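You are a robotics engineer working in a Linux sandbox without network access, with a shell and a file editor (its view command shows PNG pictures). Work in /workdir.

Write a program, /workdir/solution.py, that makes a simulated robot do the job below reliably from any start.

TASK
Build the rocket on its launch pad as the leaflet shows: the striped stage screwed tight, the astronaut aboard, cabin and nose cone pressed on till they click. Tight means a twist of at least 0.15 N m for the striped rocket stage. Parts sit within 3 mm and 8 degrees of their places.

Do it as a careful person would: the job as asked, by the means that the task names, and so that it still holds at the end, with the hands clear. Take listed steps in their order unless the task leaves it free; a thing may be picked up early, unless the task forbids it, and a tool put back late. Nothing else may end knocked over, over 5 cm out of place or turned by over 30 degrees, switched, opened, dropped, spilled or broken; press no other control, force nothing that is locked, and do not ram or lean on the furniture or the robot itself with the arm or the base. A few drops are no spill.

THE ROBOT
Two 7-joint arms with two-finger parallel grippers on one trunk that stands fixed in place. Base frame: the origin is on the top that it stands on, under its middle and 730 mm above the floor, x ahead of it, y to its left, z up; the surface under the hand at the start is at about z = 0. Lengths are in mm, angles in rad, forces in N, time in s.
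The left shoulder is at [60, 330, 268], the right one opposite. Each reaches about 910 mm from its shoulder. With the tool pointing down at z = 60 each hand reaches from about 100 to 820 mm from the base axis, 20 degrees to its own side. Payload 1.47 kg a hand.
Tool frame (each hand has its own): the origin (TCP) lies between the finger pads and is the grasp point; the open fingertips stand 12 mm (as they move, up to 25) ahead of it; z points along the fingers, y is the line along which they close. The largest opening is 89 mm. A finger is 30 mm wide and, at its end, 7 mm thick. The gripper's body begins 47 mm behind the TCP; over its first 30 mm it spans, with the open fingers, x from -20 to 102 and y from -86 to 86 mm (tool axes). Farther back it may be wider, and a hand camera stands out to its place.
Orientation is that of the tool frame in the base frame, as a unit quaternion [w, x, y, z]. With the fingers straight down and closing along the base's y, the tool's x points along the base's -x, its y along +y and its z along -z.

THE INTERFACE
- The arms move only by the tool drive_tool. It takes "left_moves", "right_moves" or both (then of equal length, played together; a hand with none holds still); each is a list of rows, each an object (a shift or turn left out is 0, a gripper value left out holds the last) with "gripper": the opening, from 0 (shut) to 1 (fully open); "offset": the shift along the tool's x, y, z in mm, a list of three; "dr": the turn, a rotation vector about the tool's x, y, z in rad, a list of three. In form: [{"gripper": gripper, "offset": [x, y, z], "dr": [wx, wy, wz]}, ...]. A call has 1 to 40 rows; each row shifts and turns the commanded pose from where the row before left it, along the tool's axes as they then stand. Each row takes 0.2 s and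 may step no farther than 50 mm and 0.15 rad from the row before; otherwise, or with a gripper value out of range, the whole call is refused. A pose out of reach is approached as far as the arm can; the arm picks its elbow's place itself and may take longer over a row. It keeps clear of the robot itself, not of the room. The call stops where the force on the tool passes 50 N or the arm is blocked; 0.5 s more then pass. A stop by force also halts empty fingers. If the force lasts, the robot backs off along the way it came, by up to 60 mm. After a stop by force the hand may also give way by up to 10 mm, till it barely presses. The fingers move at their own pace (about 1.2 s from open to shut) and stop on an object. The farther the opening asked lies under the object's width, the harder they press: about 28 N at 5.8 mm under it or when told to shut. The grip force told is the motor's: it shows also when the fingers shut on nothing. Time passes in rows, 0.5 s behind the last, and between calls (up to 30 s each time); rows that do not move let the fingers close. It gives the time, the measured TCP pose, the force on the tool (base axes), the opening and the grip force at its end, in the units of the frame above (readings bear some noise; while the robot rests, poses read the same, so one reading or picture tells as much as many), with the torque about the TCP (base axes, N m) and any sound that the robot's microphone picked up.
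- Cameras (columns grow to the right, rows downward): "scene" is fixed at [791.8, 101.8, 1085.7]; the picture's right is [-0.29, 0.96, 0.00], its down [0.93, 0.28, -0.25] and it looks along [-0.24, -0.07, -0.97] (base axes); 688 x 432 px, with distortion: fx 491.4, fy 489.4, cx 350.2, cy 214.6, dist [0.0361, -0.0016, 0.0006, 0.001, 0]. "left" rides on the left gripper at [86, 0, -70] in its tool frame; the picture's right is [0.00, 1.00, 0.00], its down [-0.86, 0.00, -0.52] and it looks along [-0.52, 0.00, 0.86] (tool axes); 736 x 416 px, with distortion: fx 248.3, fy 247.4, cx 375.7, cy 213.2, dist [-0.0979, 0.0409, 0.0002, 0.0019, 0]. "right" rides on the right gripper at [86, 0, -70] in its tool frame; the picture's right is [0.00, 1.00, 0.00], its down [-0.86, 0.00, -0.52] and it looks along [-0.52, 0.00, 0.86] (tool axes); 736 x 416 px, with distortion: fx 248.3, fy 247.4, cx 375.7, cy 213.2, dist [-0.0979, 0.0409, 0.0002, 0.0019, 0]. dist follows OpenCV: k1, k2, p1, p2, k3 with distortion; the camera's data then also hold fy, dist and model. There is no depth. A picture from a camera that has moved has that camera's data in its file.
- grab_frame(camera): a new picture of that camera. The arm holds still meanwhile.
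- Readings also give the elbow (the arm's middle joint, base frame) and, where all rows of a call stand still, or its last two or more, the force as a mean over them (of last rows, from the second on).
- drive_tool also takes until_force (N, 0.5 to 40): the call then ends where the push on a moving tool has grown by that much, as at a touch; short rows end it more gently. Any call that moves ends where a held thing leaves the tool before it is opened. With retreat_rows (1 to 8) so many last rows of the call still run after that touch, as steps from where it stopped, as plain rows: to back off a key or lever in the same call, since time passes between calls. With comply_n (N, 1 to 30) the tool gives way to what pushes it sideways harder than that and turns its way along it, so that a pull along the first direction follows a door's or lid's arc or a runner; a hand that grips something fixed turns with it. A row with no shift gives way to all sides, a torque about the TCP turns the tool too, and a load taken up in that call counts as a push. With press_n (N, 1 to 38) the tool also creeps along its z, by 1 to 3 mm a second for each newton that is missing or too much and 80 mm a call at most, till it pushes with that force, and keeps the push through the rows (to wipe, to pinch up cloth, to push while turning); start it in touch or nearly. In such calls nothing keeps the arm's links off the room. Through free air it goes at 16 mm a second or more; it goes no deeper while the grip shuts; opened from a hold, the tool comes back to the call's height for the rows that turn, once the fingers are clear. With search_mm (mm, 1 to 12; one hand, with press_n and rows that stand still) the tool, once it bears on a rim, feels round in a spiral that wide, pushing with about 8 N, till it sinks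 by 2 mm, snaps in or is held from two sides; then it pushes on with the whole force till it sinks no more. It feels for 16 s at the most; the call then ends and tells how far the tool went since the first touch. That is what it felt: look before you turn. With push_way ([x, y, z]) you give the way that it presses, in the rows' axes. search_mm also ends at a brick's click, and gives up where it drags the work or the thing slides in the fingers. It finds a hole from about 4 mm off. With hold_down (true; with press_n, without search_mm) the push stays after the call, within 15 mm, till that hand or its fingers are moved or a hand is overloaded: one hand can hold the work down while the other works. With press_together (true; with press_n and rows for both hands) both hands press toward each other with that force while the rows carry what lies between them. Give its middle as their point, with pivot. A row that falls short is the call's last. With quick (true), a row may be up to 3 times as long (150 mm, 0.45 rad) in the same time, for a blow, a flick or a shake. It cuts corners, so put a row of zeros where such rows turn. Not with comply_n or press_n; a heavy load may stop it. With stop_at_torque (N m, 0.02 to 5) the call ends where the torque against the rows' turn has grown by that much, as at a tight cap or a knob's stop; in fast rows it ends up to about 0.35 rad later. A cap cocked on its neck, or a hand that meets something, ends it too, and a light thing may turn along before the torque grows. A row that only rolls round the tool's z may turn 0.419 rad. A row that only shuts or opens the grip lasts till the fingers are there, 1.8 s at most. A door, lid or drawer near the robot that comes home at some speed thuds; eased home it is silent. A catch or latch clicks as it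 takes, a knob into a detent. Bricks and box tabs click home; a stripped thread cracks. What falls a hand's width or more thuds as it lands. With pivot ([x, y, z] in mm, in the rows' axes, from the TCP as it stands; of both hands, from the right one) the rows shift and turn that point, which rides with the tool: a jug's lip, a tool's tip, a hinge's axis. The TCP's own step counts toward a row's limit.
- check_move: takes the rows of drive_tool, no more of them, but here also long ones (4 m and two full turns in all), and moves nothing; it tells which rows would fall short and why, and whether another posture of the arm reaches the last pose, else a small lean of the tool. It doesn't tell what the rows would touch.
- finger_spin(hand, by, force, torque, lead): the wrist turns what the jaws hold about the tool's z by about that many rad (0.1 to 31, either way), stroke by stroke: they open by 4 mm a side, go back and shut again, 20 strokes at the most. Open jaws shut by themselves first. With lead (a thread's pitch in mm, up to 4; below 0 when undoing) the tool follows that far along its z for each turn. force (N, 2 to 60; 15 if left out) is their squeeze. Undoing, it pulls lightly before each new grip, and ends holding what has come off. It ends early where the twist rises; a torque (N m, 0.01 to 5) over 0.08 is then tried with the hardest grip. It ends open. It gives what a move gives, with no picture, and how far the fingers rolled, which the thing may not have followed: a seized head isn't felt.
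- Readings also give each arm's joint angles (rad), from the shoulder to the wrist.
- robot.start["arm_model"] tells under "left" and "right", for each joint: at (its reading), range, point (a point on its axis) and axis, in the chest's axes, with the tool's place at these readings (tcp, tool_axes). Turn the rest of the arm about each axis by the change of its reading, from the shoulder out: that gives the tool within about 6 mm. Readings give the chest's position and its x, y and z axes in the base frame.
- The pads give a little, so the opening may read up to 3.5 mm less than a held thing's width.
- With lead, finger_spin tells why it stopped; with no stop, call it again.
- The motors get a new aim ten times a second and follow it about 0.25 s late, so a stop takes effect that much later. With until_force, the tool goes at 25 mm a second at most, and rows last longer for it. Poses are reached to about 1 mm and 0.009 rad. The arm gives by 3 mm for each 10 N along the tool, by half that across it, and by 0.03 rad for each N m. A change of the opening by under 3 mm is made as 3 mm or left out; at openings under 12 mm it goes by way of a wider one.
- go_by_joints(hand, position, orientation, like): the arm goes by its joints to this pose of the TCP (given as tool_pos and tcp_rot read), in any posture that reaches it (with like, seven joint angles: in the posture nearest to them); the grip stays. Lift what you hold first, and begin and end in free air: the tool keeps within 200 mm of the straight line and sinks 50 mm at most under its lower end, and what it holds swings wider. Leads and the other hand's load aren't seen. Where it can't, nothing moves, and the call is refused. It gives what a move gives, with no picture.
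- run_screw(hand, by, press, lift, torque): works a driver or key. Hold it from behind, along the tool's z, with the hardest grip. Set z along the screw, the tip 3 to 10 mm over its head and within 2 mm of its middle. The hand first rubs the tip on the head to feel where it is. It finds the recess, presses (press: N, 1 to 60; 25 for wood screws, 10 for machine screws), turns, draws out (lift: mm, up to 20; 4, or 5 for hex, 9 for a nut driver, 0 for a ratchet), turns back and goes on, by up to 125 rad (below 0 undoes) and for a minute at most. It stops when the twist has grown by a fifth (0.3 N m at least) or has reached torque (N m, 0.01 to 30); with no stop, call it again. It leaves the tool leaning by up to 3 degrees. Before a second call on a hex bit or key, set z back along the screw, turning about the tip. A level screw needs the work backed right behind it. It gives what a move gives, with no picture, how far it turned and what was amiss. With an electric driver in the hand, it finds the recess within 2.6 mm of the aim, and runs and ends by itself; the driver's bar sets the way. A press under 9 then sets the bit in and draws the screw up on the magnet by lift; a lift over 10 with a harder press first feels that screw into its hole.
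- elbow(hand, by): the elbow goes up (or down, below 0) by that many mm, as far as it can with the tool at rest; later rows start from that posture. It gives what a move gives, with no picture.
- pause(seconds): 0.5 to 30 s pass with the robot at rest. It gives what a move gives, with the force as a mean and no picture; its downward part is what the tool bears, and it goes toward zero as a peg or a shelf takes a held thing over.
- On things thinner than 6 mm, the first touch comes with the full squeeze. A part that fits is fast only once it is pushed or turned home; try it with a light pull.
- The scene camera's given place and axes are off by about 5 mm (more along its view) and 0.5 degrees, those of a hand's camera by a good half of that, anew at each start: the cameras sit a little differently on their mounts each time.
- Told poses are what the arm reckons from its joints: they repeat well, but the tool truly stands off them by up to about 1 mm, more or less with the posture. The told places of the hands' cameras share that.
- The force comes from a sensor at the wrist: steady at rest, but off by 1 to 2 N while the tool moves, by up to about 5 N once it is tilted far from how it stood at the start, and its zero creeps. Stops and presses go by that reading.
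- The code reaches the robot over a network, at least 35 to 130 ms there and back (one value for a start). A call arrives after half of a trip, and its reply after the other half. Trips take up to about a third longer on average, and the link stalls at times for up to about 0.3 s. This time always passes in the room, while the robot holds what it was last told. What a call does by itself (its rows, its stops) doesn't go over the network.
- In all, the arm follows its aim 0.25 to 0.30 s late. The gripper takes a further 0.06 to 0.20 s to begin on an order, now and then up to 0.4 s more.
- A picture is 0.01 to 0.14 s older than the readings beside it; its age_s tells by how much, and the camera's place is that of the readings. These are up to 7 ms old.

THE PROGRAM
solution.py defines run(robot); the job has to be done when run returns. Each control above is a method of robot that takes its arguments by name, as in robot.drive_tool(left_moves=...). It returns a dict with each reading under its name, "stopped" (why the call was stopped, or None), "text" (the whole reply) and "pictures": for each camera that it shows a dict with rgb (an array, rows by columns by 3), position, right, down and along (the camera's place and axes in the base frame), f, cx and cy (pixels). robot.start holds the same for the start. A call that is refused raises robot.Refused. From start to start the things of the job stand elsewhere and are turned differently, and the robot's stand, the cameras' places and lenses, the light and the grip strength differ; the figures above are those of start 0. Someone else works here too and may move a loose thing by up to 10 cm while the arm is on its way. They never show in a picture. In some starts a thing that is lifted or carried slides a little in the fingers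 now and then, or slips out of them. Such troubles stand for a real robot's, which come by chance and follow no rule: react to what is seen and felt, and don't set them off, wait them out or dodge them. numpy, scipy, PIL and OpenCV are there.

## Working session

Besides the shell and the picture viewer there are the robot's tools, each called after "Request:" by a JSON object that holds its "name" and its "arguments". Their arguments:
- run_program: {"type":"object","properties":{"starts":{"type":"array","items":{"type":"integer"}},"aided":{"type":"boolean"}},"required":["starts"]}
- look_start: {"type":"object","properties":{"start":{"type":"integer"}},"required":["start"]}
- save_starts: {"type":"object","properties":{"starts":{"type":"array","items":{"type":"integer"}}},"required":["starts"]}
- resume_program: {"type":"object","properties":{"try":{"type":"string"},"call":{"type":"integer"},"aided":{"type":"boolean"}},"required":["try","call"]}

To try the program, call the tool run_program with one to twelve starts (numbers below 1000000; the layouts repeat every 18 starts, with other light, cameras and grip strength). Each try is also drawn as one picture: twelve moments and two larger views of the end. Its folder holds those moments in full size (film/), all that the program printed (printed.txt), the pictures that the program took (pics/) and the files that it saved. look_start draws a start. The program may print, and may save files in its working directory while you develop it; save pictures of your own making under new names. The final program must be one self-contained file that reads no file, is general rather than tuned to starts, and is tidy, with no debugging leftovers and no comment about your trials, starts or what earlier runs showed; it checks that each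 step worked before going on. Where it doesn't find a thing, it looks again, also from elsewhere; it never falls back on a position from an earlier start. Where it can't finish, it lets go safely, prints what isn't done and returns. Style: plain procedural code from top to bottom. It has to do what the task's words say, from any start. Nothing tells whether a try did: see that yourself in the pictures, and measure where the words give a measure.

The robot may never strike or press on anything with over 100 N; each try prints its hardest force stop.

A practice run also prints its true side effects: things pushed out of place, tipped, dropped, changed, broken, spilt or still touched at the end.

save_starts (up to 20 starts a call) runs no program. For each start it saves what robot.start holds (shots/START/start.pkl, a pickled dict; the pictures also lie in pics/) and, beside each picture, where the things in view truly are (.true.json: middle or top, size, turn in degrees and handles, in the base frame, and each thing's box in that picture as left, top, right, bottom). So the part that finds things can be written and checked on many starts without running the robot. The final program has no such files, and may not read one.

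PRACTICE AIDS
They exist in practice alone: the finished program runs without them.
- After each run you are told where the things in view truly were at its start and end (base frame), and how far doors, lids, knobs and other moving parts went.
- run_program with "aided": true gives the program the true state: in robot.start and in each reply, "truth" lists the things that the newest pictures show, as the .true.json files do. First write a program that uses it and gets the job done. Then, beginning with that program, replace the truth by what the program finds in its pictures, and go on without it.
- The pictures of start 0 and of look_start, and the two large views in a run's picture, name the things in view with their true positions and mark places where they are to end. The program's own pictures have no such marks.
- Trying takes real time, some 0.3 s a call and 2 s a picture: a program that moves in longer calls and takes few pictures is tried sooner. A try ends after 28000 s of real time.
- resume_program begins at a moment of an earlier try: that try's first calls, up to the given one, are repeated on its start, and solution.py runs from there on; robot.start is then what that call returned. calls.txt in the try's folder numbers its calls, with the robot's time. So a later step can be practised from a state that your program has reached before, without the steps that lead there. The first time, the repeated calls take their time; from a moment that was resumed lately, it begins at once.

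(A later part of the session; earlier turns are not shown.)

View /workdir/tmp/a.png

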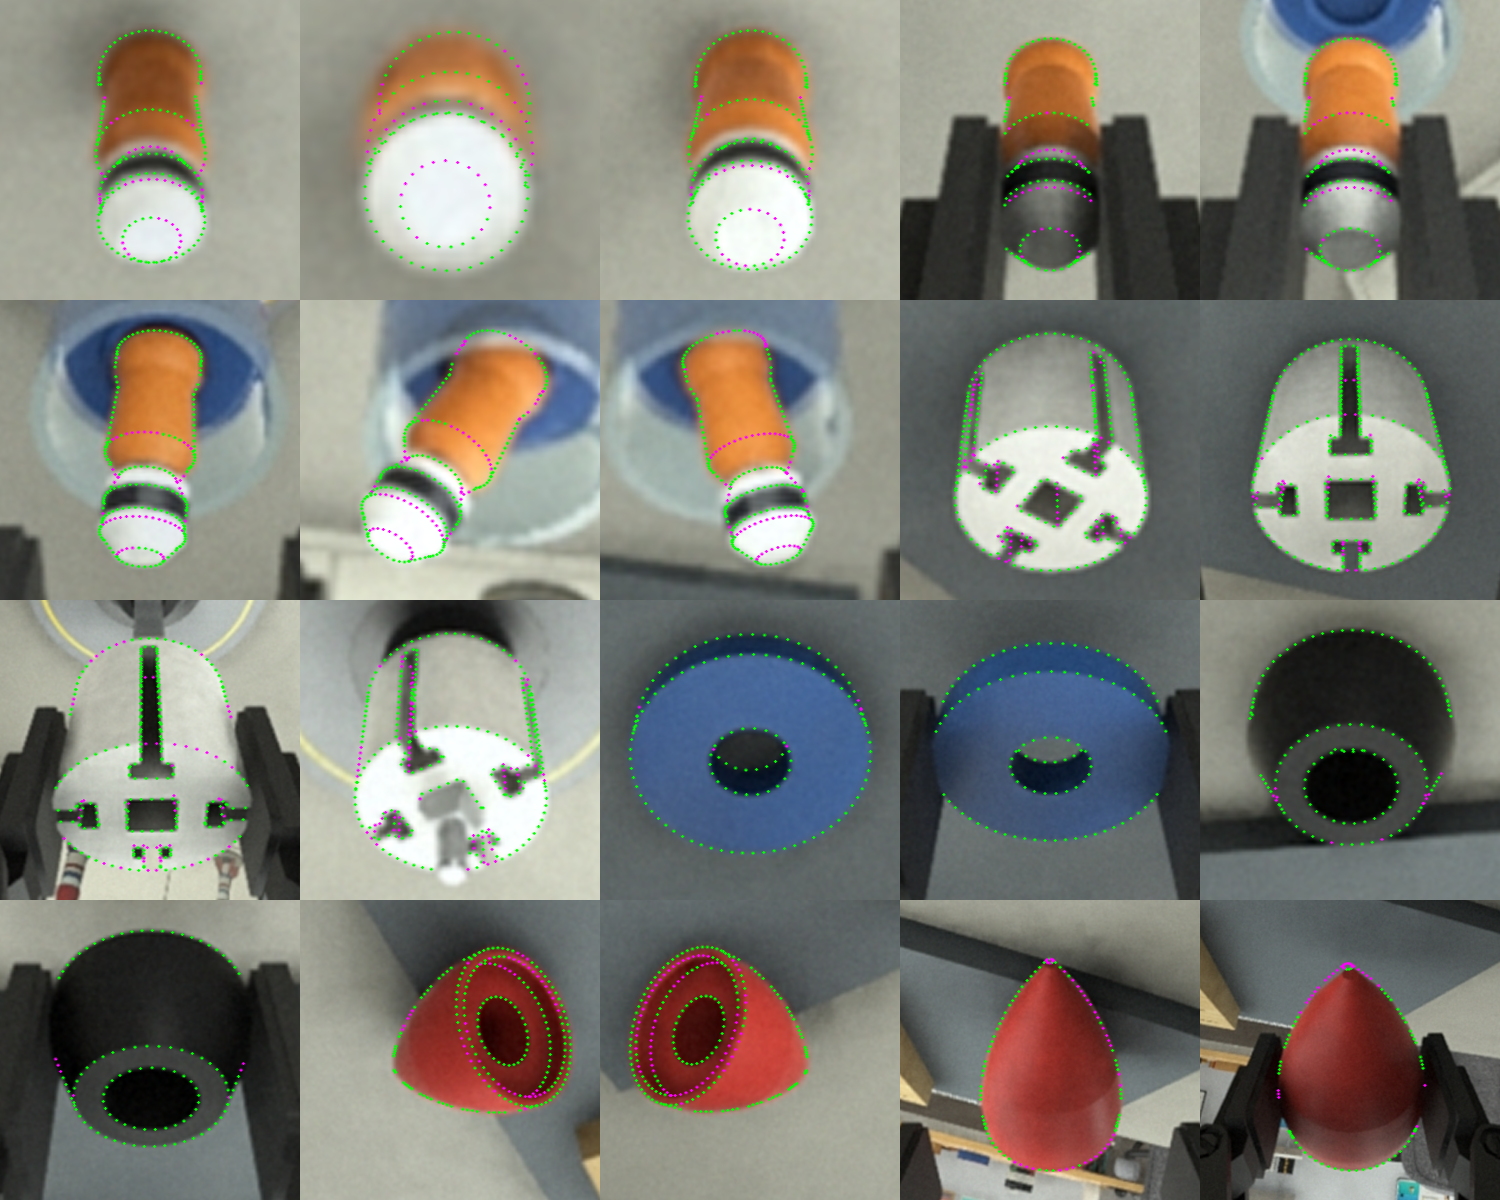

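```bash
cd /workdir && cat build.sh && wc -l src/*.py && cat src/a_head.py src/b_shapes.py src/c_parts.py
```

```text
#!/bin/bash
# build.sh [experiment file]  -> solution.py ; "build.sh final" leaves the dev wrapper out
cd /workdir
if [ "$1" = final ]; then cat src/[a-m]_*.py > solution.py
else cat src/[a-m]_*.py $1 src/z_dev.py > solution.py; fi
python3 -m py_compile solution.py && wc -l solution.py
   84 src/a_head.py
  166 src/b_shapes.py
   67 src/c_parts.py
  100 src/d_vision.py
  272 src/e_arms.py
   66 src/f_look.py
  122 src/h_grasp.py
   45 src/j_build.py
   26 src/x1.py
   23 src/x2.py
   45 src/x3.py
   39 src/x4.py
   66 src/x5.py
   15 src/x6.py
   93 src/xlib.py
   75 src/z_dev.py
 1304 total
"""Builds the toy rocket on its launch pad with two arms.

Lengths are in mm, angles in rad, forces in N. A pose is a 4 x 4 matrix. Every part is found by
fitting its known shape to the edges in pictures of the hand cameras: where it lies, how it sits
in the fingers and where it has come to rest on the rocket.
"""
import itertools

import cv2
import numpy as np
from scipy.spatial.transform import Rotation

X, Y, Z = np.eye(3)
HANDS = ("left", "right")


# ------------------------------------------------------------------------------------ geometry

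def unit(v):
    v = np.asarray(v, float)
    return v / (np.linalg.norm(v, axis=-1, keepdims=True) + 1e-12)


def turn(vector):
    """Rotation matrix of a rotation vector."""
    return cv2.Rodrigues(np.asarray(vector, float))[0]


def turn_vector(matrix):
    return Rotation.from_matrix(matrix).as_rotvec()


def frame(origin=(0, 0, 0), axes=np.eye(3)):
    pose = np.eye(4)
    pose[:3, :3], pose[:3, 3] = axes, origin
    return pose


def shift(x=0.0, y=0.0, z=0.0):
    return frame((x, y, z))


def spin(angle, axis=Z):
    return frame(axes=turn(angle * axis))


def inverse(pose):
    return frame(-pose[:3, :3].T @ pose[:3, 3], pose[:3, :3].T)


def carry(pose, points):
    return points @ pose[:3, :3].T + pose[:3, 3]


def angle_between(a, b):
    return float(np.arccos(np.clip(unit(a) @ unit(b), -1, 1)))


def swing(a, b):
    """The smallest rotation that takes direction a to direction b."""
    normal = np.cross(unit(a), unit(b))
    if np.linalg.norm(normal) < 1e-9:
        normal = np.cross(a, X if abs(a[0]) < 0.9 else Y)
    return turn(unit(normal) * angle_between(a, b))


def wrap(angle, period=2 * np.pi):
    return (angle + period / 2) % period - period / 2


def heading(vector):
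    return float(np.arctan2(vector[1], vector[0]))


def level(angle):
    """The horizontal direction with this heading."""
    return np.array([np.cos(angle), np.sin(angle), 0.0])


def moved(pose, step, about):
    """The pose shifted by step[:3] and turned by the rotation vector step[3:] about a point."""
    rotation = turn(step[3:])
    return frame(about + step[:3] - rotation @ about, rotation) @ pose


# -------------------------------------------------------------------------------------- shapes

def section(polygons):
    """A table of the depth (below 0: distance) of points in a plane figure."""
    corners = np.vstack(polygons)
    pitch = max(0.25, np.ptp(corners, axis=0).max() / 300)
    low, high = corners.min(0) - 24 * pitch, corners.max(0) + 24 * pitch
    grid = np.stack(np.meshgrid(*[np.arange(a, b, pitch) for a, b in zip(low, high)], indexing="ij"), -1)
    distance, inside = np.full(grid.shape[:2], np.inf), np.zeros(grid.shape[:2], bool)
    for polygon in polygons:
        for a, b in zip(polygon, np.roll(polygon, -1, 0)):
            side, offset = b - a, grid - a
            share = np.clip(offset @ side / (side @ side + 1e-12), 0, 1)
            distance = np.minimum(distance, np.linalg.norm(offset - share[..., None] * side, axis=-1))
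            spanned = (a[1] > grid[..., 1]) != (b[1] > grid[..., 1])
            inside ^= spanned & ((offset[..., 0] * side[1] < offset[..., 1] * side[0]) == (side[1] > 0))
    return dict(low=low, pitch=pitch, table=np.where(inside, distance, -distance).astype(np.float32))


def section_depth(figure, u, v):
    i, j = (u - figure["low"][0]) / figure["pitch"], (v - figure["low"][1]) / figure["pitch"]
    rows, columns = figure["table"].shape
    ci, cj = np.clip(i, 0, rows - 1), np.clip(j, 0, columns - 1)
    inner, beyond = figure["table"][(ci + 0.5).astype(int), (cj + 0.5).astype(int)], np.hypot(i - ci, j - cj) * figure["pitch"]
    return np.where(beyond > 0, -np.hypot(inner, beyond), inner)


def spread(a, b, spacing):
    """Evenly spaced points between a and b."""
    count = max(1, round(np.linalg.norm(b - a) / spacing))
    return a + (np.arange(count)[:, None] + 0.5) / count * (b - a)


def circle(radius, height, spacing):
    count = max(12, round(2 * np.pi * radius / spacing))
    out = np.array([level(a) for a in (np.arange(count) + 0.5) * 2 * np.pi / count])
    return radius * out + height * Z, out


def lathe(corners, spacing=2.5, clear=False):
    """A turned piece. Its outline runs from the bottom up and outside first, as (radius, height,
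    colour of the side that begins there); sides without a colour are not looked for."""
    outline = np.array([corner[:2] for corner in corners], float)
    paints = [corner[2] for corner in corners]
    sides = np.roll(outline, -1, 0) - outline
    normals = unit(sides[:, ::-1] * [1, -1])
    piece = dict(edges=[], walls=[], skin=[], clear=clear, cut=False, frame=None)
    for k, (radius, height) in enumerate(outline):
        sharp = normals[k] @ normals[k - 1] < 0.68 or paints[k] != paints[k - 1]
        if radius > 0 and sharp and (paints[k] or paints[k - 1]):
            points, out = circle(radius, height, spacing)
            piece["edges"].append(np.hstack([points, np.cross(Z, out)]))
        if paints[k]:
            if normals[k, 0] > 0.3:
                piece["walls"] += [[*at, *normals[k]] for at in spread(outline[k], outline[k] + sides[k], spacing)]
            for r, z in spread(outline[k], outline[k] + sides[k], 2.4 * spacing):
                points, out = circle(r, z, 2.8 * spacing)
                piece["skin"] += [(p, normals[k, 0] * o + normals[k, 1] * Z, paints[k]) for p, o in zip(points, out)]
    mirrored = np.vstack([outline, outline[::-1] * [-1, 1]])
    solid = outline[0, 0] == 0 and outline[-1, 0] == 0
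    piece["figure"] = section([np.delete(mirrored, [len(outline), -1], 0) if solid else outline])
    piece["corners"] = np.vstack([circle(r, z, max(r, 1) / 4)[0] for r, z in outline])
    return piece


def prism(polygons, low, high, paint, pose=np.eye(4), spacing=2.5, cut=False):
    """A piece of even thickness: counter-clockwise polygons in x and y, from z = low to high."""
    polygons = [np.array(polygon, float) for polygon in polygons]
    piece = dict(edges=[], walls=[], skin=[], clear=False, cut=cut, frame=inverse(pose), span=(low, high),
                 figure=section(polygons))
    lines, skin = [], []
    for polygon in polygons:
        for a, b in zip(polygon, np.roll(polygon, -1, 0)):
            lines += [(np.r_[a, low], np.r_[b, low]), (np.r_[a, high], np.r_[b, high]), (np.r_[a, low], np.r_[a, high])]
            for at in spread(a, b, 2.4 * spacing):
                skin += [(p, np.cross(unit(np.r_[b - a, 0]), Z)) for p in spread(np.r_[at, low], np.r_[at, high], 2.4 * spacing)]
    corners = np.vstack(polygons)
    for at in itertools.product(*[spread(a, b, 2.4 * spacing)[:, 0] for a, b in zip(corners.min(0)[:, None], corners.max(0)[:, None])]):
        if section_depth(piece["figure"], *np.array(at)) > 1:
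            skin += [(np.r_[at, low], -Z), (np.r_[at, high], Z)]
    if paint:
        for a, b in lines:
            points = carry(pose, spread(a, b, spacing))
            piece["edges"].append(np.hstack([points, np.tile(pose[:3, :3] @ unit(b - a), (len(points), 1))]))
        piece["skin"] = [] if cut else [(carry(pose, p), pose[:3, :3] @ n, paint) for p, n in skin]
    piece["corners"] = carry(pose, np.array([a for line in lines for a in line]))
    return piece


def rectangle(x0, x1, y0, y1):
    return [(x0, y0), (x1, y0), (x1, y1), (x0, y1)]


def piece_depth(piece, points):
    if piece["frame"] is None:
        return section_depth(piece["figure"], np.hypot(points[..., 0], points[..., 1]), points[..., 2])
    local = carry(piece["frame"], points)
    across = section_depth(piece["figure"], local[..., 0], local[..., 1])
    along = np.minimum(local[..., 2] - piece["span"][0], piece["span"][1] - local[..., 2])
    return np.where((across < 0) & (along < 0), -np.hypot(across, along), np.minimum(across, along))


def depth(shape, points, opaque=False):
    """How deep points lie in a shape (below 0: how far outside it)."""
    result = np.full(points.shape[:-1], -np.inf)
    for piece in shape["pieces"]:
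        if not (opaque and piece["clear"]):
            inner = piece_depth(piece, points)
            result = np.minimum(result, -inner) if piece["cut"] else np.maximum(result, inner)
    return result


def assemble(*pieces):
    """A shape from pieces, with the edges and the coloured points that lie on its outside."""
    shape = dict(pieces=pieces)
    edges = [np.zeros((0, 6))]
    for piece in pieces:
        for points in piece["edges"]:
            keep = np.ones(len(points), bool)
            for other in pieces:
                if other is not piece and not piece["cut"]:
                    keep &= piece_depth(other, points[:, :3] * [0.99, 0.99, 1] if other["cut"] else points[:, :3]) < (-0.3 if other["cut"] else 0.3)
            edges.append(points[keep])
    skin = [spot for piece in pieces for spot in piece["skin"]]
    spots, normals = (np.array([spot[k] for spot in skin]).reshape(-1, 3) for k in (0, 1))
    outside = (depth(shape, spots + 0.8 * normals) < 0) & (depth(shape, spots - 0.6 * normals) > 0)
    corners = np.vstack([piece["corners"] for piece in pieces if not piece["cut"]])
    middle = (corners.min(0) + corners.max(0)) / 2
    shape.update(edges=np.vstack(edges), walls=np.array([w for piece in pieces for w in piece["walls"]]).reshape(-1, 4),
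                 spots=spots[outside], normals=normals[outside], paints=np.array([spot[2] for spot in skin])[outside],
                 corners=corners, middle=middle, radius=np.linalg.norm(corners - middle, axis=1).max())
    return shape


def outline(shape, eye):
    """Points and directions of a shape's edges, and of its round walls as seen from an eye."""
    r, z, out, up = shape["walls"].T
    cosine = (r - up * (eye[2] - z) / out) / (np.hypot(*eye[:2]) + 1e-9)
    seen = np.abs(cosine) < 0.98
    parts = [shape["edges"]]
    for sign in (1, -1):
        angle = heading(eye) + sign * np.arccos(cosine[seen])
        c, s = np.cos(angle), np.sin(angle)
        parts.append(np.c_[r[seen] * c, r[seen] * s, z[seen], -up[seen] * c, -up[seen] * s, out[seen]])
    both = np.vstack(parts)
    return both[:, :3], both[:, 3:]


def hidden(points, eye, solids):
    """Which points are hidden from the eye by the solids, given as (shape, pose, least depth)."""
    covered = np.zeros(len(points), bool)
    for shape, pose, least in solids:
        back = inverse(pose)
        local, source = carry(back, points), carry(back, eye)
        rays = unit(source - local)
        closest = ((shape["middle"] - local) * rays).sum(1)
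        half = np.sqrt(np.maximum((shape["radius"] + 2) ** 2 - ((shape["middle"] - local) ** 2).sum(1) + closest ** 2, 0))
        near, far = np.maximum(closest - half, 0.8), np.minimum(closest + half, np.linalg.norm(source - local, axis=1))
        hit = np.flatnonzero((far > near) & ~covered)
        if len(hit):
            along = near[hit, None] + (far - near)[hit, None] * np.linspace(0, 1, 36) ** 1.3
            samples = (local[hit, None] + along[..., None] * rays[hit, None]).astype(np.float32)
            covered[hit] = depth(shape, samples, opaque=True).max(1) > least
    return covered


# --------------------------------------------------------------------------- the kit and the hand

UPRIGHT = frame(axes=np.array([X, Z, -Y]).T)
SIDEWAYS = frame(axes=np.array([Y, Z, X]).T)
T_SLOT = np.array([(13.2, -4.9), (17.9, -4.9), (17.9, -2.3), (23.9, -2.3), (23.9, 2.3), (17.9, 2.3), (17.9, 4.9), (13.2, 4.9)])
BOARD = prism([rectangle(-120, 120, -140, 140)], 0, 12, "slate", spacing=7)

SHAPES = {
    "pad": assemble(
        lathe([(0, 0, None), (68, 0, None), (68, 10.5, None), (67.2, 11, "grey"), (59.95, 12.1, "yellow"), (57.25, 12.1, "grey"),
               (31.2, 12.1, "steel"), (0, 12.1, None)], 4),
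        prism([rectangle(-6, 6, -6, 6)], 12, 84.4, "steel"),
        lathe([(0, 84, None), (4, 84, None), (4, 91, "steel"), (4, 101.8, "steel"), (3, 104.4, "steel"), (0, 104.4, None)], 1.5)),
    "nozzle": assemble(lathe([(8.7, 0, "black"), (20.7, 0, "black"), (20.7, 8, "black"), (14, 24, "black"), (8.7, 24, None)], 2)),
    "tail": assemble(
        lathe([(0, 0, "white"), (24.1, 0, "white"), (24.1, 44, "white"), (0, 44, None)]),
        prism([T_SLOT @ turn(k * np.pi / 2 * Z)[:2, :2] for k in range(4)], 4.7, 44.01, "white", cut=True),
        prism([rectangle(-6.15, 6.15, -6.15, 6.15)], -0.01, 44.01, "white", cut=True)),
    "fin": assemble(
        prism([[(4.2, 22.3), (12, 20.6), (34, 0), (45, 0), (45, 32.3), (22, 55.6), (11.4, 60), (4.2, 60)]], -2, 2, "red", UPRIGHT, 2),
        prism([rectangle(0, 4.2, 22.3, 60)], -4.6, 4.6, "red", UPRIGHT, 2)),
    "ring": assemble(lathe([(8.8, 0, "blue"), (26, 0, "blue"), (26, 9.9, "blue"), (8.8, 9.9, None)])),
    "stage": assemble(lathe([(4.5, 0, "white"), (24, 0, "white"), (24, 30, "red"), (24, 37.9, "white"), (24, 50, "white"),
                             (17, 50, "white"), (17, 55.5, "white"), (15.5, 57, "white"), (0, 57, None), (0, 16, None), (4.5, 16, None)])),
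    "cabin": assemble(
        lathe([(0, 7, None), (17.3, 7, None), (17.3, 0, "blue"), (24, 0, "blue"), (24, 11.8, "blue"), (11.9, 11.8, "blue"), (11.9, 16.7, "blue"), (9.7, 16.7, None),
               (9.7, 11.8, None), (0, 11.8, None)]),
        lathe([(21, 11.8, None), (24, 11.8, "glass"), (24, 40, "glass"), (21, 40, None)], clear=True)),
    "astronaut": assemble(lathe([(0, 0, "orange"), (8.9, 0, "orange"), (8.9, 4.6, "orange"), (7.75, 8.6, "orange"), (8.75, 23.5, "orange"),
                                 (5.7, 29.9, "white"), (7.0, 32.4, "white"), (7.9, 34.9, "black"), (7.9, 39.5, "white"),
                                 (7.6, 42, "white"), (4.3, 46, "white"), (0, 46, None)], 1.5)),
    "nose": assemble(lathe([(24.4, 0, "red"), (27.45, 0, "red"), (27.6, 10, "red"), (26.1, 20, "red"), (23.25, 30, "red"), (19.25, 40, "red"),
                            (14.5, 50, "red"), (8.5, 60, "red"), (1.1, 69.4, "red"), (0, 69.4, None), (0, 30, None), (12.2, 30, None),
                            (12.2, 7, "red"), (24.4, 7, None)])),
    "hull board": assemble(BOARD),
    "fin board": assemble(BOARD, prism([rectangle(-95, -25, -90, 110)], 12, 34, "wood", spacing=6)),
    "leaflet": assemble(prism([[(-96, 0), (96, 0), (87, 263), (-96, 5)]], -211, 211, "paper", SIDEWAYS, 12)),
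}

CAMERA_MOUNT = frame((86, 0, -70), np.array([[0, 1, 0], [-0.8559, 0, -0.5172], [-0.5172, 0, 0.8559]]).T)
FINGER = assemble(prism([[(0, 0), (0, -42), (6, -60), (40, -85), (52, -68), (22, -42), (13, -38), (13, -11), (7, -10), (7, 0)]],
                        -15, 15, None, SIDEWAYS))
FULL_GAP = 89.0

STATE = {"mount error": {camera: np.eye(4) for camera in HANDS + ("scene",)}, "things": {}, "aim": {},
         "held": dict.fromkeys(HANDS), "tare": dict.fromkeys(HANDS, np.zeros(6)), "clicks": 0}


def finger_reach(gap):
    """How far the fingertips stand ahead of the TCP at an opening."""
    return float(np.sqrt(55 ** 2 - (gap / 2 - 9) ** 2) - 29.8)


def finger_poses(gap):
    return [spin(angle) @ shift(0, gap / 2, finger_reach(gap)) for angle in (0, np.pi)]


def hand_balls(gap):
    """Balls (x, y, z, radius) in the tool frame that cover the hand."""
    finger = [(x, 3.5, z, 3.5) for x in (-11.5, -4, 4, 11.5) for z in (-3.5, -10)]
    finger += [(x, 6.5, z, 7) for x in (-9, 0, 9) for z in (-18, -27, -36)] + [(0, 14, -50, 17), (0, 27, -64, 17), (0, 37, -74, 19)]
    balls = [(x, side * (y + gap / 2), z + finger_reach(gap), r) for x, y, z, r in finger for side in (1, -1)]
    balls += [(x, y, -58, 13) for x in (-12, 12) for y in (-42, -21, 0, 21, 42)] + [(0, y, -82, 31) for y in (-27, 0, 27)]
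    balls += [(0, y, z, 41) for y in (-18, 18) for z in (-112, -145)] + [(0, 0, -180, 48)]
    balls += [(92, 0, -81, 25), (68, 0, -98, 14), (50, 0, -110, 14)]
    return np.array(balls, float)
```

```bash
cd /workdir && cat src/d_vision.py src/e_arms.py
```

```text
# ------------------------------------------------------------------------------------ pictures

def make_view(picture, camera, gap=None):
    """What is kept of a picture. A hand camera's place also tells the tool's pose."""
    u, _, v = np.linalg.svd(np.array([picture["right"], picture["down"], picture["along"]], float).T)
    told = frame(picture["position"], u @ v)
    rgb = cv2.GaussianBlur(np.asarray(picture["rgb"], np.float32), (0, 0), 0.6)
    view = dict(camera=camera, told=told, rgb=rgb, focal=np.array([picture["f"], picture.get("fy", picture["f"])]),
                centre=np.array([picture["cx"], picture["cy"]]), dist=picture.get("dist", np.zeros(5)), blockers=[])
    if camera in HANDS:
        view["tool"] = told @ inverse(CAMERA_MOUNT)
        view["blockers"] = [(FINGER, view["tool"] @ pose, -1.2) for pose in finger_poses(gap)]
    return view


def camera_pose(view):
    return view["told"] @ STATE["mount error"][view["camera"]]


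def project(view, points):
    local = carry(inverse(camera_pose(view)), points)
    x, y = (local[..., k] / np.maximum(local[..., 2], 1) for k in (0, 1))
    k1, k2, p1, p2, k3 = view["dist"]
    square = np.minimum(x * x + y * y, 4)
    radial = 1 + square * (k1 + square * (k2 + square * k3))
    bent = [x * radial + 2 * p1 * x * y + p2 * (square + 2 * x * x), y * radial + p1 * (square + 2 * y * y) + 2 * p2 * x * y]
    return np.stack(bent, -1) * view["focal"] + view["centre"]


def in_picture(view, pixels, margin=3):
    rows, columns = view["rgb"].shape[:2]
    rows -= 14 * (view["camera"] in HANDS)
    return (pixels > margin).all(-1) & (pixels < [columns - margin, rows - margin]).all(-1)


def sample(image, pixels):
    pixels = pixels.astype(np.float32).reshape(len(pixels), -1, 2)
    return cv2.remap(image, pixels[..., 0], pixels[..., 1], cv2.INTER_LINEAR, borderMode=cv2.BORDER_REPLICATE)


def seen_outline(view, shape, pose, others=()):
    """The visible points of a shape's outline, with their directions."""
    eye = camera_pose(view)[:3, 3]
    points, tangents = outline(shape, carry(inverse(pose), eye))
    points, tangents = carry(pose, points), tangents @ pose[:3, :3].T
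    keep = in_picture(view, project(view, points)) & (np.abs((unit(eye - points) * tangents).sum(1)) < 0.97)
    points, tangents = points[keep], tangents[keep]
    keep = ~hidden(points, eye, view["blockers"] + [(shape, pose, 0.3), *others])
    return points[keep], tangents[keep]


def match_edges(view, points, tangents, reach):
    """Looks across the outline for the picture's edges. Gives for each point the pixels that it
    moves across its edge for a mm along x, y and z, the pixels to that edge and its clearness."""
    if len(points) == 0:
        return np.zeros((0, 3)), np.zeros(0), np.zeros(0)
    pixels = project(view, points[:, None] + 0.1 * np.vstack([np.zeros(3), np.eye(3)]))
    slopes = (pixels[:, 1:] - pixels[:, :1]) / 0.1
    along = unit(np.einsum("ni,nij->nj", tangents, slopes))
    across = along[:, ::-1] * [1, -1]
    offsets = np.arange(-reach - 1, reach + 1.1, 0.5)
    line = pixels[:, :1] + offsets[:, None] * across[:, None]
    before, after = (sample(view["rgb"], line + side * along[:, None]) for side in (-0.8, 0.8))
    colour = (before + after) / 2
    change = np.linalg.norm(colour[:, 2:] - colour[:, :-2], axis=2)
    clean = change - 0.6 * np.linalg.norm(after - before, axis=2)[:, 1:-1]
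    contrast = np.maximum(clean - 1.0, 0) / (0.035 * colour[:, 1:-1].mean(2) + 3.5)
    peak = (change[:, 1:-1] >= change[:, :-2]) & (change[:, 1:-1] > change[:, 2:])
    clearness = (contrast / (contrast + 1))[:, 1:-1] * peak
    best = np.argmax(clearness * np.exp(-0.9 * (offsets[2:-2] / reach) ** 2), 1)
    rows = np.arange(len(points))
    a, b, c = (change[rows, best + k] for k in range(3))
    distance = offsets[2:-2][best] + np.clip(0.25 * (a - c) / np.minimum(a - 2 * b + c, -1e-6), -0.25, 0.25)
    return np.einsum("nij,nj->ni", slopes, across), distance, clearness[rows, best]


def edge_rows(view, points, tangents, reach, about):
    """Weighted equations for a step of the outline: its shift, and its turn about a point."""
    slopes, distance, clearness = match_edges(view, points, tangents, reach)
    weight = clearness / (1 + (distance / (0.4 * reach)) ** 2) / (0.4 + 0.25 * reach)
    return np.hstack([slopes, np.cross(points - about, slopes)]) * weight[:, None], distance * weight


def fit(shape, pose, views, reaches=(5, 3, 2, 1.5), slack=(20, 20, 20, 0.5, 0.5, 0.5), axes=np.eye(3), others=()):
    """Moves a shape till its outline lies on the edges in the views. The slack tells how far it
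    may be from the given pose, along and about the axes."""
    stiffness = np.kron(np.eye(2), axes.T) / np.array(slack)[:, None]
    gone = np.zeros(6)
    for reach in reaches:
        seen = [[carry(inverse(pose), points), tangents @ pose[:3, :3]]
                for points, tangents in (seen_outline(view, shape, pose, others) for view in views)]
        for _ in range(2):
            middle = carry(pose, shape["middle"])
            blocks = [edge_rows(view, carry(pose, points), tangents @ pose[:3, :3].T, reach, middle)
                      for view, (points, tangents) in zip(views, seen)] + [(stiffness, -stiffness @ gone)]
            step = np.linalg.lstsq(np.vstack([b[0] for b in blocks]), np.concatenate([b[1] for b in blocks]), rcond=None)[0]
            pose, gone = moved(pose, step, middle), gone + step
    return pose


# ---------------------------------------------------------------------------------------- arms

JOINT_STIFFNESS = np.array([1.5, 1.5, 1.0, 1.0, 1.0, 0.8, 0.8]) * 1e6
TOOL_GIVE = np.array([0.12, 0.12, 0.25])


class Trouble(Exception):
    """A step that did not work."""


def arm_chain(hand, joints):
    """Tool poses, and a point on each joint's axis with that axis, for rows of joint angles."""
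    model = STATE["arms"][hand]
    rotation, origin = np.tile(np.eye(3), (len(joints), 1, 1)), np.tile(STATE["chest"], (len(joints), 1))
    points, axes = [], []
    for point, axis, angle in zip(np.array(model["point"]), unit(model["axis"]), (joints - model["at"]).T):
        points.append(rotation @ point + origin)
        axes.append(rotation @ axis)
        cross = np.cross(np.eye(3), axis)
        rotation = rotation @ (np.eye(3) + np.sin(angle)[:, None, None] * cross + (1 - np.cos(angle))[:, None, None] * (cross @ cross))
        origin = points[-1] - rotation @ point
    tools = np.tile(np.eye(4), (len(joints), 1, 1))
    tools[:, :3, :3], tools[:, :3, 3] = rotation @ np.array(model["tool_axes"]).T, rotation @ model["tcp"] + origin
    return tools, np.stack(points, 1), np.stack(axes, 1)


def solve_joints(hand, goals, joints, rounds=30):
    """Joint angles for tool poses, from first guesses whose third joint stays. Also gives how
    awkward each posture is: infinite if it misses its goal or lies at a limit or a singularity."""
    joints, free = joints.copy(), [0, 1, 3, 4, 5, 6]
    for _ in range(rounds):
        tools, points, axes = arm_chain(hand, joints)
        miss = np.hstack([(goals - tools)[:, :3, 3] / 300, turn_vector(goals[:, :3, :3] @ tools[:, :3, :3].transpose(0, 2, 1))])
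        slopes = np.concatenate([np.cross(axes, tools[:, None, :3, 3] - points) / 300, axes], 2)[:, free]
        step = np.linalg.solve(slopes @ slopes.transpose(0, 2, 1) + 2e-3 * np.eye(6), slopes @ miss[..., None])[..., 0]
        joints[:, free] += step * np.minimum(1, 0.5 / (np.abs(step).max(1, keepdims=True) + 1e-9))
    joints[:, ::2] = wrap(joints[:, ::2])
    low, high = np.array(STATE["arms"][hand]["range"]).T
    room = np.minimum(joints - low, high - joints).min(1)
    agility = np.linalg.svd(slopes, compute_uv=False)[:, -1]
    cost = (0.6 * np.abs(joints[:, 2]) + 0.25 * np.abs(joints[:, 4]) + 0.1 * joints[:, 6] ** 2 + 4 * np.maximum(0.6 - room, 0)
            + 12 * np.maximum(0.25 - agility, 0) + np.maximum(450 - points[:, 3, 2], 0) / 150)
    return joints, np.where((np.abs(miss).max(1) < 2e-3) & (room > 0.1) & (agility > 0.08) & (joints[:, 3] > 0.5), cost, np.inf)


def joint_angles(hand):
    return np.array(STATE["now"][hand + "_joint angles"], float)


def finger_gap(hand):
    return STATE["now"][hand + "_finger_gap"]


def arm_balls(hand, joints, gap, load=None):
    """Centres and radii of balls that cover the arm, its hand and a load, for rows of joint angles."""
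    tools, points, _ = arm_chain(hand, joints)
    balls = hand_balls(gap)
    if load:
        spots = carry(load[1], load[0]["spots"])
        balls = np.vstack([balls, np.c_[spots, np.ones(len(spots))][::len(spots) // 40 + 1]])
    centres, radii = [balls[:, :3] @ tools[:, :3, :3].transpose(0, 2, 1) + tools[:, None, :3, 3]], [balls[:, 3]]
    for first, last, radius, shares in ((1, 2, 80, (0.4, 0.7, 1)), (3, 4, 78, (0, 0.25, 0.5, 0.75)), (4, 6, 62, (0, 0.5)), (6, 6, 52, (0,))):
        centres.append(points[:, None, first] + np.array(shares)[:, None] * (points[:, None, last] - points[:, None, first]))
        radii.append(np.full(len(shares), radius))
    return np.concatenate(centres, 1), np.concatenate(radii)


def clearances(hand, joints, gap=None, load=None, spare=()):
    """For rows of joint angles, the distances from the arm to the table, to the other arm and to
    each thing that is not spared."""
    centres, radii = arm_balls(hand, joints, finger_gap(hand) if gap is None else gap, load)
    other = HANDS[hand == "left"]
    theirs, sizes = arm_balls(other, joint_angles(other)[None], finger_gap(other))
    apart = [(np.linalg.norm(centres - centre, axis=-1) - radii - size - 15).min(1)
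             for centre, size in zip(theirs[0, sizes > 10], sizes[sizes > 10])]
    result = [(centres[..., 2] - radii * np.where(radii > 50, 1.4, 1)).min(1), np.min(apart, 0)]
    for name, thing in STATE["things"].items():
        if name not in spare and name not in STATE["held"].values():
            local = carry(inverse(thing["pose"]), centres)
            near = np.linalg.norm(local - thing["shape"]["middle"], axis=-1) < thing["shape"]["radius"] + radii + 60
            distance = np.full(near.shape, 200.0)
            distance[near] = -depth(thing["shape"], local[near])
            result.append((distance - radii).min(1))
    return np.array(result).T


def clearance(hand, joints, gap=None, load=None, spare=()):
    return clearances(hand, joints, gap, load, spare).min()


def postures(hand, goals, gap=None, load=None, spare=(), least=10):
    """The best posture for each tool pose and its cost, which grows as the clearance shrinks."""
    goals = np.array(goals)
    model = STATE["arms"][hand]
    wrists = goals[:, :3, 3] - 220 * goals[:, :3, 2] - STATE["chest"] - model["point"][0]
    bearing = np.arctan2(wrists[:, 1], wrists[:, 0]) * model["axis"][0][2]
    best, costs = np.zeros((len(goals), 7)), np.full(len(goals), np.inf)
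    for elbow, roll, bend in ((0, 0, 1.2), (0, 0, -0.8), (0, 1.4, 1.1), (0, -1.4, 1.1), (0.7, 0.5, 1.2), (-0.7, -0.5, 1.2),
                              (0.7, -1, 1), (-0.7, 1, 1)):
        open_ = np.flatnonzero(costs > 1.0)
        if len(open_) == 0:
            break
        seeds = np.tile([0, 0.3, elbow, 1.9, roll, bend, 0.0], (len(open_), 1))
        seeds[:, 0] = bearing[open_] - elbow
        twist = arm_chain(hand, seeds)[0][:, :3, :3].transpose(0, 2, 1) @ goals[open_, :3, :3]
        seeds[:, 6] = np.arctan2(twist[:, 1, 0] - twist[:, 0, 1], twist[:, 0, 0] + twist[:, 1, 1]) * np.sign(np.dot(model["axis"][6], model["tool_axes"][2]))
        joints, cost = solve_joints(hand, goals[open_], seeds)
        good = cost < costs[open_]
        if good.any():
            room = clearances(hand, joints[good], gap, load, spare)
            cost[good] += np.where(room < least, np.inf, (np.maximum(least + 12 - room, 0) / 8) ** 2).sum(1)
        better = cost < costs[open_]
        best[open_[better]], costs[open_[better]] = joints[better], cost[better]
    return best, costs


def between(start, end, shares):
    """Poses on the straight way from one pose to another."""
    twist = turn_vector(end[:3, :3] @ start[:3, :3].T)
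    return np.array([frame(start[:3, 3] + s * (end - start)[:3, 3], turn(s * twist) @ start[:3, :3]) for s in shares])


def straight_way(hand, joints, end):
    """The postures along a straight move of the tool, or None if the arm can't follow it."""
    start = arm_chain(hand, joints[None])[0][0]
    count = int(np.linalg.norm((end - start)[:3, 3]) / 12) + 2
    way, cost = solve_joints(hand, between(start, end, np.linspace(0, 1, count + 1)[1:]), np.tile(joints, (count, 1)), 12)
    return way if np.isfinite(cost).all() and np.abs(np.diff(np.vstack([joints, way]), axis=0)).max() < 0.35 else None


def act(control, **arguments):
    STATE["now"] = getattr(STATE["robot"], control)(**arguments)
    STATE["clicks"] += "snap" in STATE["now"]["text"]
    return STATE["now"]


def told_pose(hand):
    w, x, y, z = STATE["now"][hand + "_tcp_rot"]
    return frame(STATE["now"][hand + "_tool_pos"], Rotation.from_quat([x, y, z, w]).as_matrix())


def drive(hand, goal, pace=40.0, twist=0.12, **options):
    """Moves the tool straight to a pose, by pace mm and twist rad a row at most. Gives the reply."""
    start = STATE["aim"][hand]
    count = int(max(np.linalg.norm((goal - start)[:3, 3]) / pace, np.linalg.norm(turn_vector(goal[:3, :3].T @ start[:3, :3])) / twist)) + 1
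    way = between(start, goal, np.linspace(0, 1, count + 1))
    steps = [inverse(a) @ b for a, b in zip(way, way[1:])]
    rows = [{"offset": step[:3, 3].tolist(), "dr": turn_vector(step[:3, :3]).tolist()} for step in steps]
    for first in range(0, count, 40):
        reply = act("drive_tool", **{hand + "_moves": rows[first:first + 40]}, **options)
        if reply["stopped"]:
            break
    told = told_pose(hand)
    line = unit((goal - start)[:3, 3])
    if reply["stopped"] and "on the row's line" in reply["stopped"]:
        share = line @ (told - start)[:3, 3] / (np.linalg.norm((goal - start)[:3, 3]) + 1e-9)
        STATE["aim"][hand] = between(start, goal, [share])[0]
    elif reply["stopped"] or "press_n" in options:
        STATE["aim"][hand] = told
    else:
        STATE["aim"][hand] = goal
    return reply


def felt(hand):
    """The force and the torque on the tool, beyond what it bore when it last hung free."""
    return np.r_[STATE["now"][hand + "_wrist_force"], STATE["now"][hand + "_wrist_torque"]] - STATE["tare"][hand]


def tare(hand):
    STATE["tare"][hand] = STATE["tare"][hand] + felt(hand)


def bear_down(hand, force, rounds=3):
    """Shifts the commanded pose till the tool pushes straight down with a force. The arm's joints
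    give under it, which would otherwise push the work sideways."""
    for _ in range(rounds):
        excess = felt(hand)[:3] - force * Z
        if np.linalg.norm(excess) < 1.5:
            break
        (tool,), (points,), (axes,) = arm_chain(hand, joint_angles(hand)[None])
        levers = np.cross(axes, tool[:3, 3] - points)
        give = levers.T @ (levers / JOINT_STIFFNESS[:, None]) + tool[:3, :3] * TOOL_GIVE @ tool[:3, :3].T
        drive(hand, shift(*give @ excess) @ STATE["aim"][hand], 2)


def set_gap(hand, gap):
    """Opens or shuts the fingers. Gives the opening that they come to."""
    act("drive_tool", **{hand + "_moves": [{"gripper": float(np.clip(gap / FULL_GAP, 0, 1))}]})
    return finger_gap(hand)


def load_of(hand):
    name = STATE["held"][hand]
    return name and (STATE["things"][name]["shape"], STATE["things"][name]["in hand"])


def plan_travel(hand, goal, target):
    """The lowest free way to a pose and posture: straight up, over by the joints, straight down.
    Gives the poses and postures between the legs."""
    start, joints, load = STATE["aim"][hand], joint_angles(hand), load_of(hand)
    ends = [clearance(hand, q[None], load=load) for q in (joints, target)]
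    for margin in (22, 8):
        for height in (0, *range(int(min(start[2, 3], goal[2, 3])) + 25, 480, 25)):
            over = [shift(z=max(height - pose[2, 3], 0)) @ pose for pose in (start, goal)]
            legs = [straight_way(hand, q, top) if top[2, 3] > pose[2, 3] else q[None]
                    for q, pose, top in zip((joints, target), (start, goal), over)]
            if any(leg is None or clearance(hand, leg, load=load) < min(end, margin) - 2 for leg, end in zip(legs, ends)):
                continue
            across = np.linspace(legs[0][-1], legs[1][-1], int(np.abs(legs[0][-1] - legs[1][-1]).max() / 0.04) + 3)
            if clearance(hand, across, load=load) >= margin:
                return over, legs[1][-1]
    return None


def swing_over(hand, pose, posture):
    """Goes by the joints to a pose and posture, in shorter hops if the whole way is refused."""
    for hops in (1, 3, 8):
        way = np.linspace(joint_angles(hand), posture, hops + 1)[1:]
        try:
            for joints, stop in zip(way, [*arm_chain(hand, way)[0][:-1], pose]):
                x, y, z, w = Rotation.from_matrix(stop[:3, :3]).as_quat().tolist()
                reply = act("go_by_joints", hand=hand, position=stop[:3, 3].tolist(), orientation=[w, x, y, z], like=joints.tolist())
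                STATE["aim"][hand] = told_pose(hand) if reply["stopped"] else stop
                if reply["stopped"]:
                    break
            return reply
        except STATE["robot"].Refused:
            continue
    raise Trouble(f"the {hand} arm found no way to {pose[:3, 3].round()}")


def travel(hand, goal, target=None):
    """Takes the hand to a pose through free air."""
    if target is None:
        (target,), (cost,) = postures(hand, [goal], load=load_of(hand), least=2)
        if not np.isfinite(cost):
            raise Trouble(f"the {hand} hand can't reach {goal[:3, 3].round()}")
    plan = plan_travel(hand, goal, target)
    if plan is None:
        raise Trouble(f"the {hand} hand has no free way to {goal[:3, 3].round()}")
    (first, second), posture = plan
    if first[2, 3] > STATE["aim"][hand][2, 3]:
        drive(hand, first)
    reply = swing_over(hand, second, posture)
    if not reply["stopped"] and second[2, 3] > goal[2, 3]:
        reply = drive(hand, goal)
    if reply["stopped"] or np.linalg.norm((told_pose(hand) - goal)[:3, 3]) > 4:
        raise Trouble(f"the {hand} hand did not get there: {reply['stopped']}")


def pointing_down(position, yaw, pitch=0.0):
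    """A tool pose whose camera looks along the heading yaw; pitch raises the camera's side."""
    return shift(*position) @ spin(yaw) @ spin(np.pi + pitch, Y)


def looking_at(point, distance, yaw, pitch=0.0):
    """The tool pose from which the hand's camera has a point in the middle of its picture."""
    return pointing_down(point, yaw, pitch) @ shift(*-carry(CAMERA_MOUNT, distance * Z))


def snap(camera):
    picture = STATE["robot"].grab_frame(camera=camera)["pictures"][camera]
    return make_view(picture, camera, finger_gap(camera) if camera in HANDS else None)


def begin(robot):
    STATE.update(robot=robot, now=robot.start, arms=robot.start["arm_model"], chest=np.array(robot.start["chest position"], float))
    for hand in HANDS:
        STATE["aim"][hand] = told_pose(hand)
```

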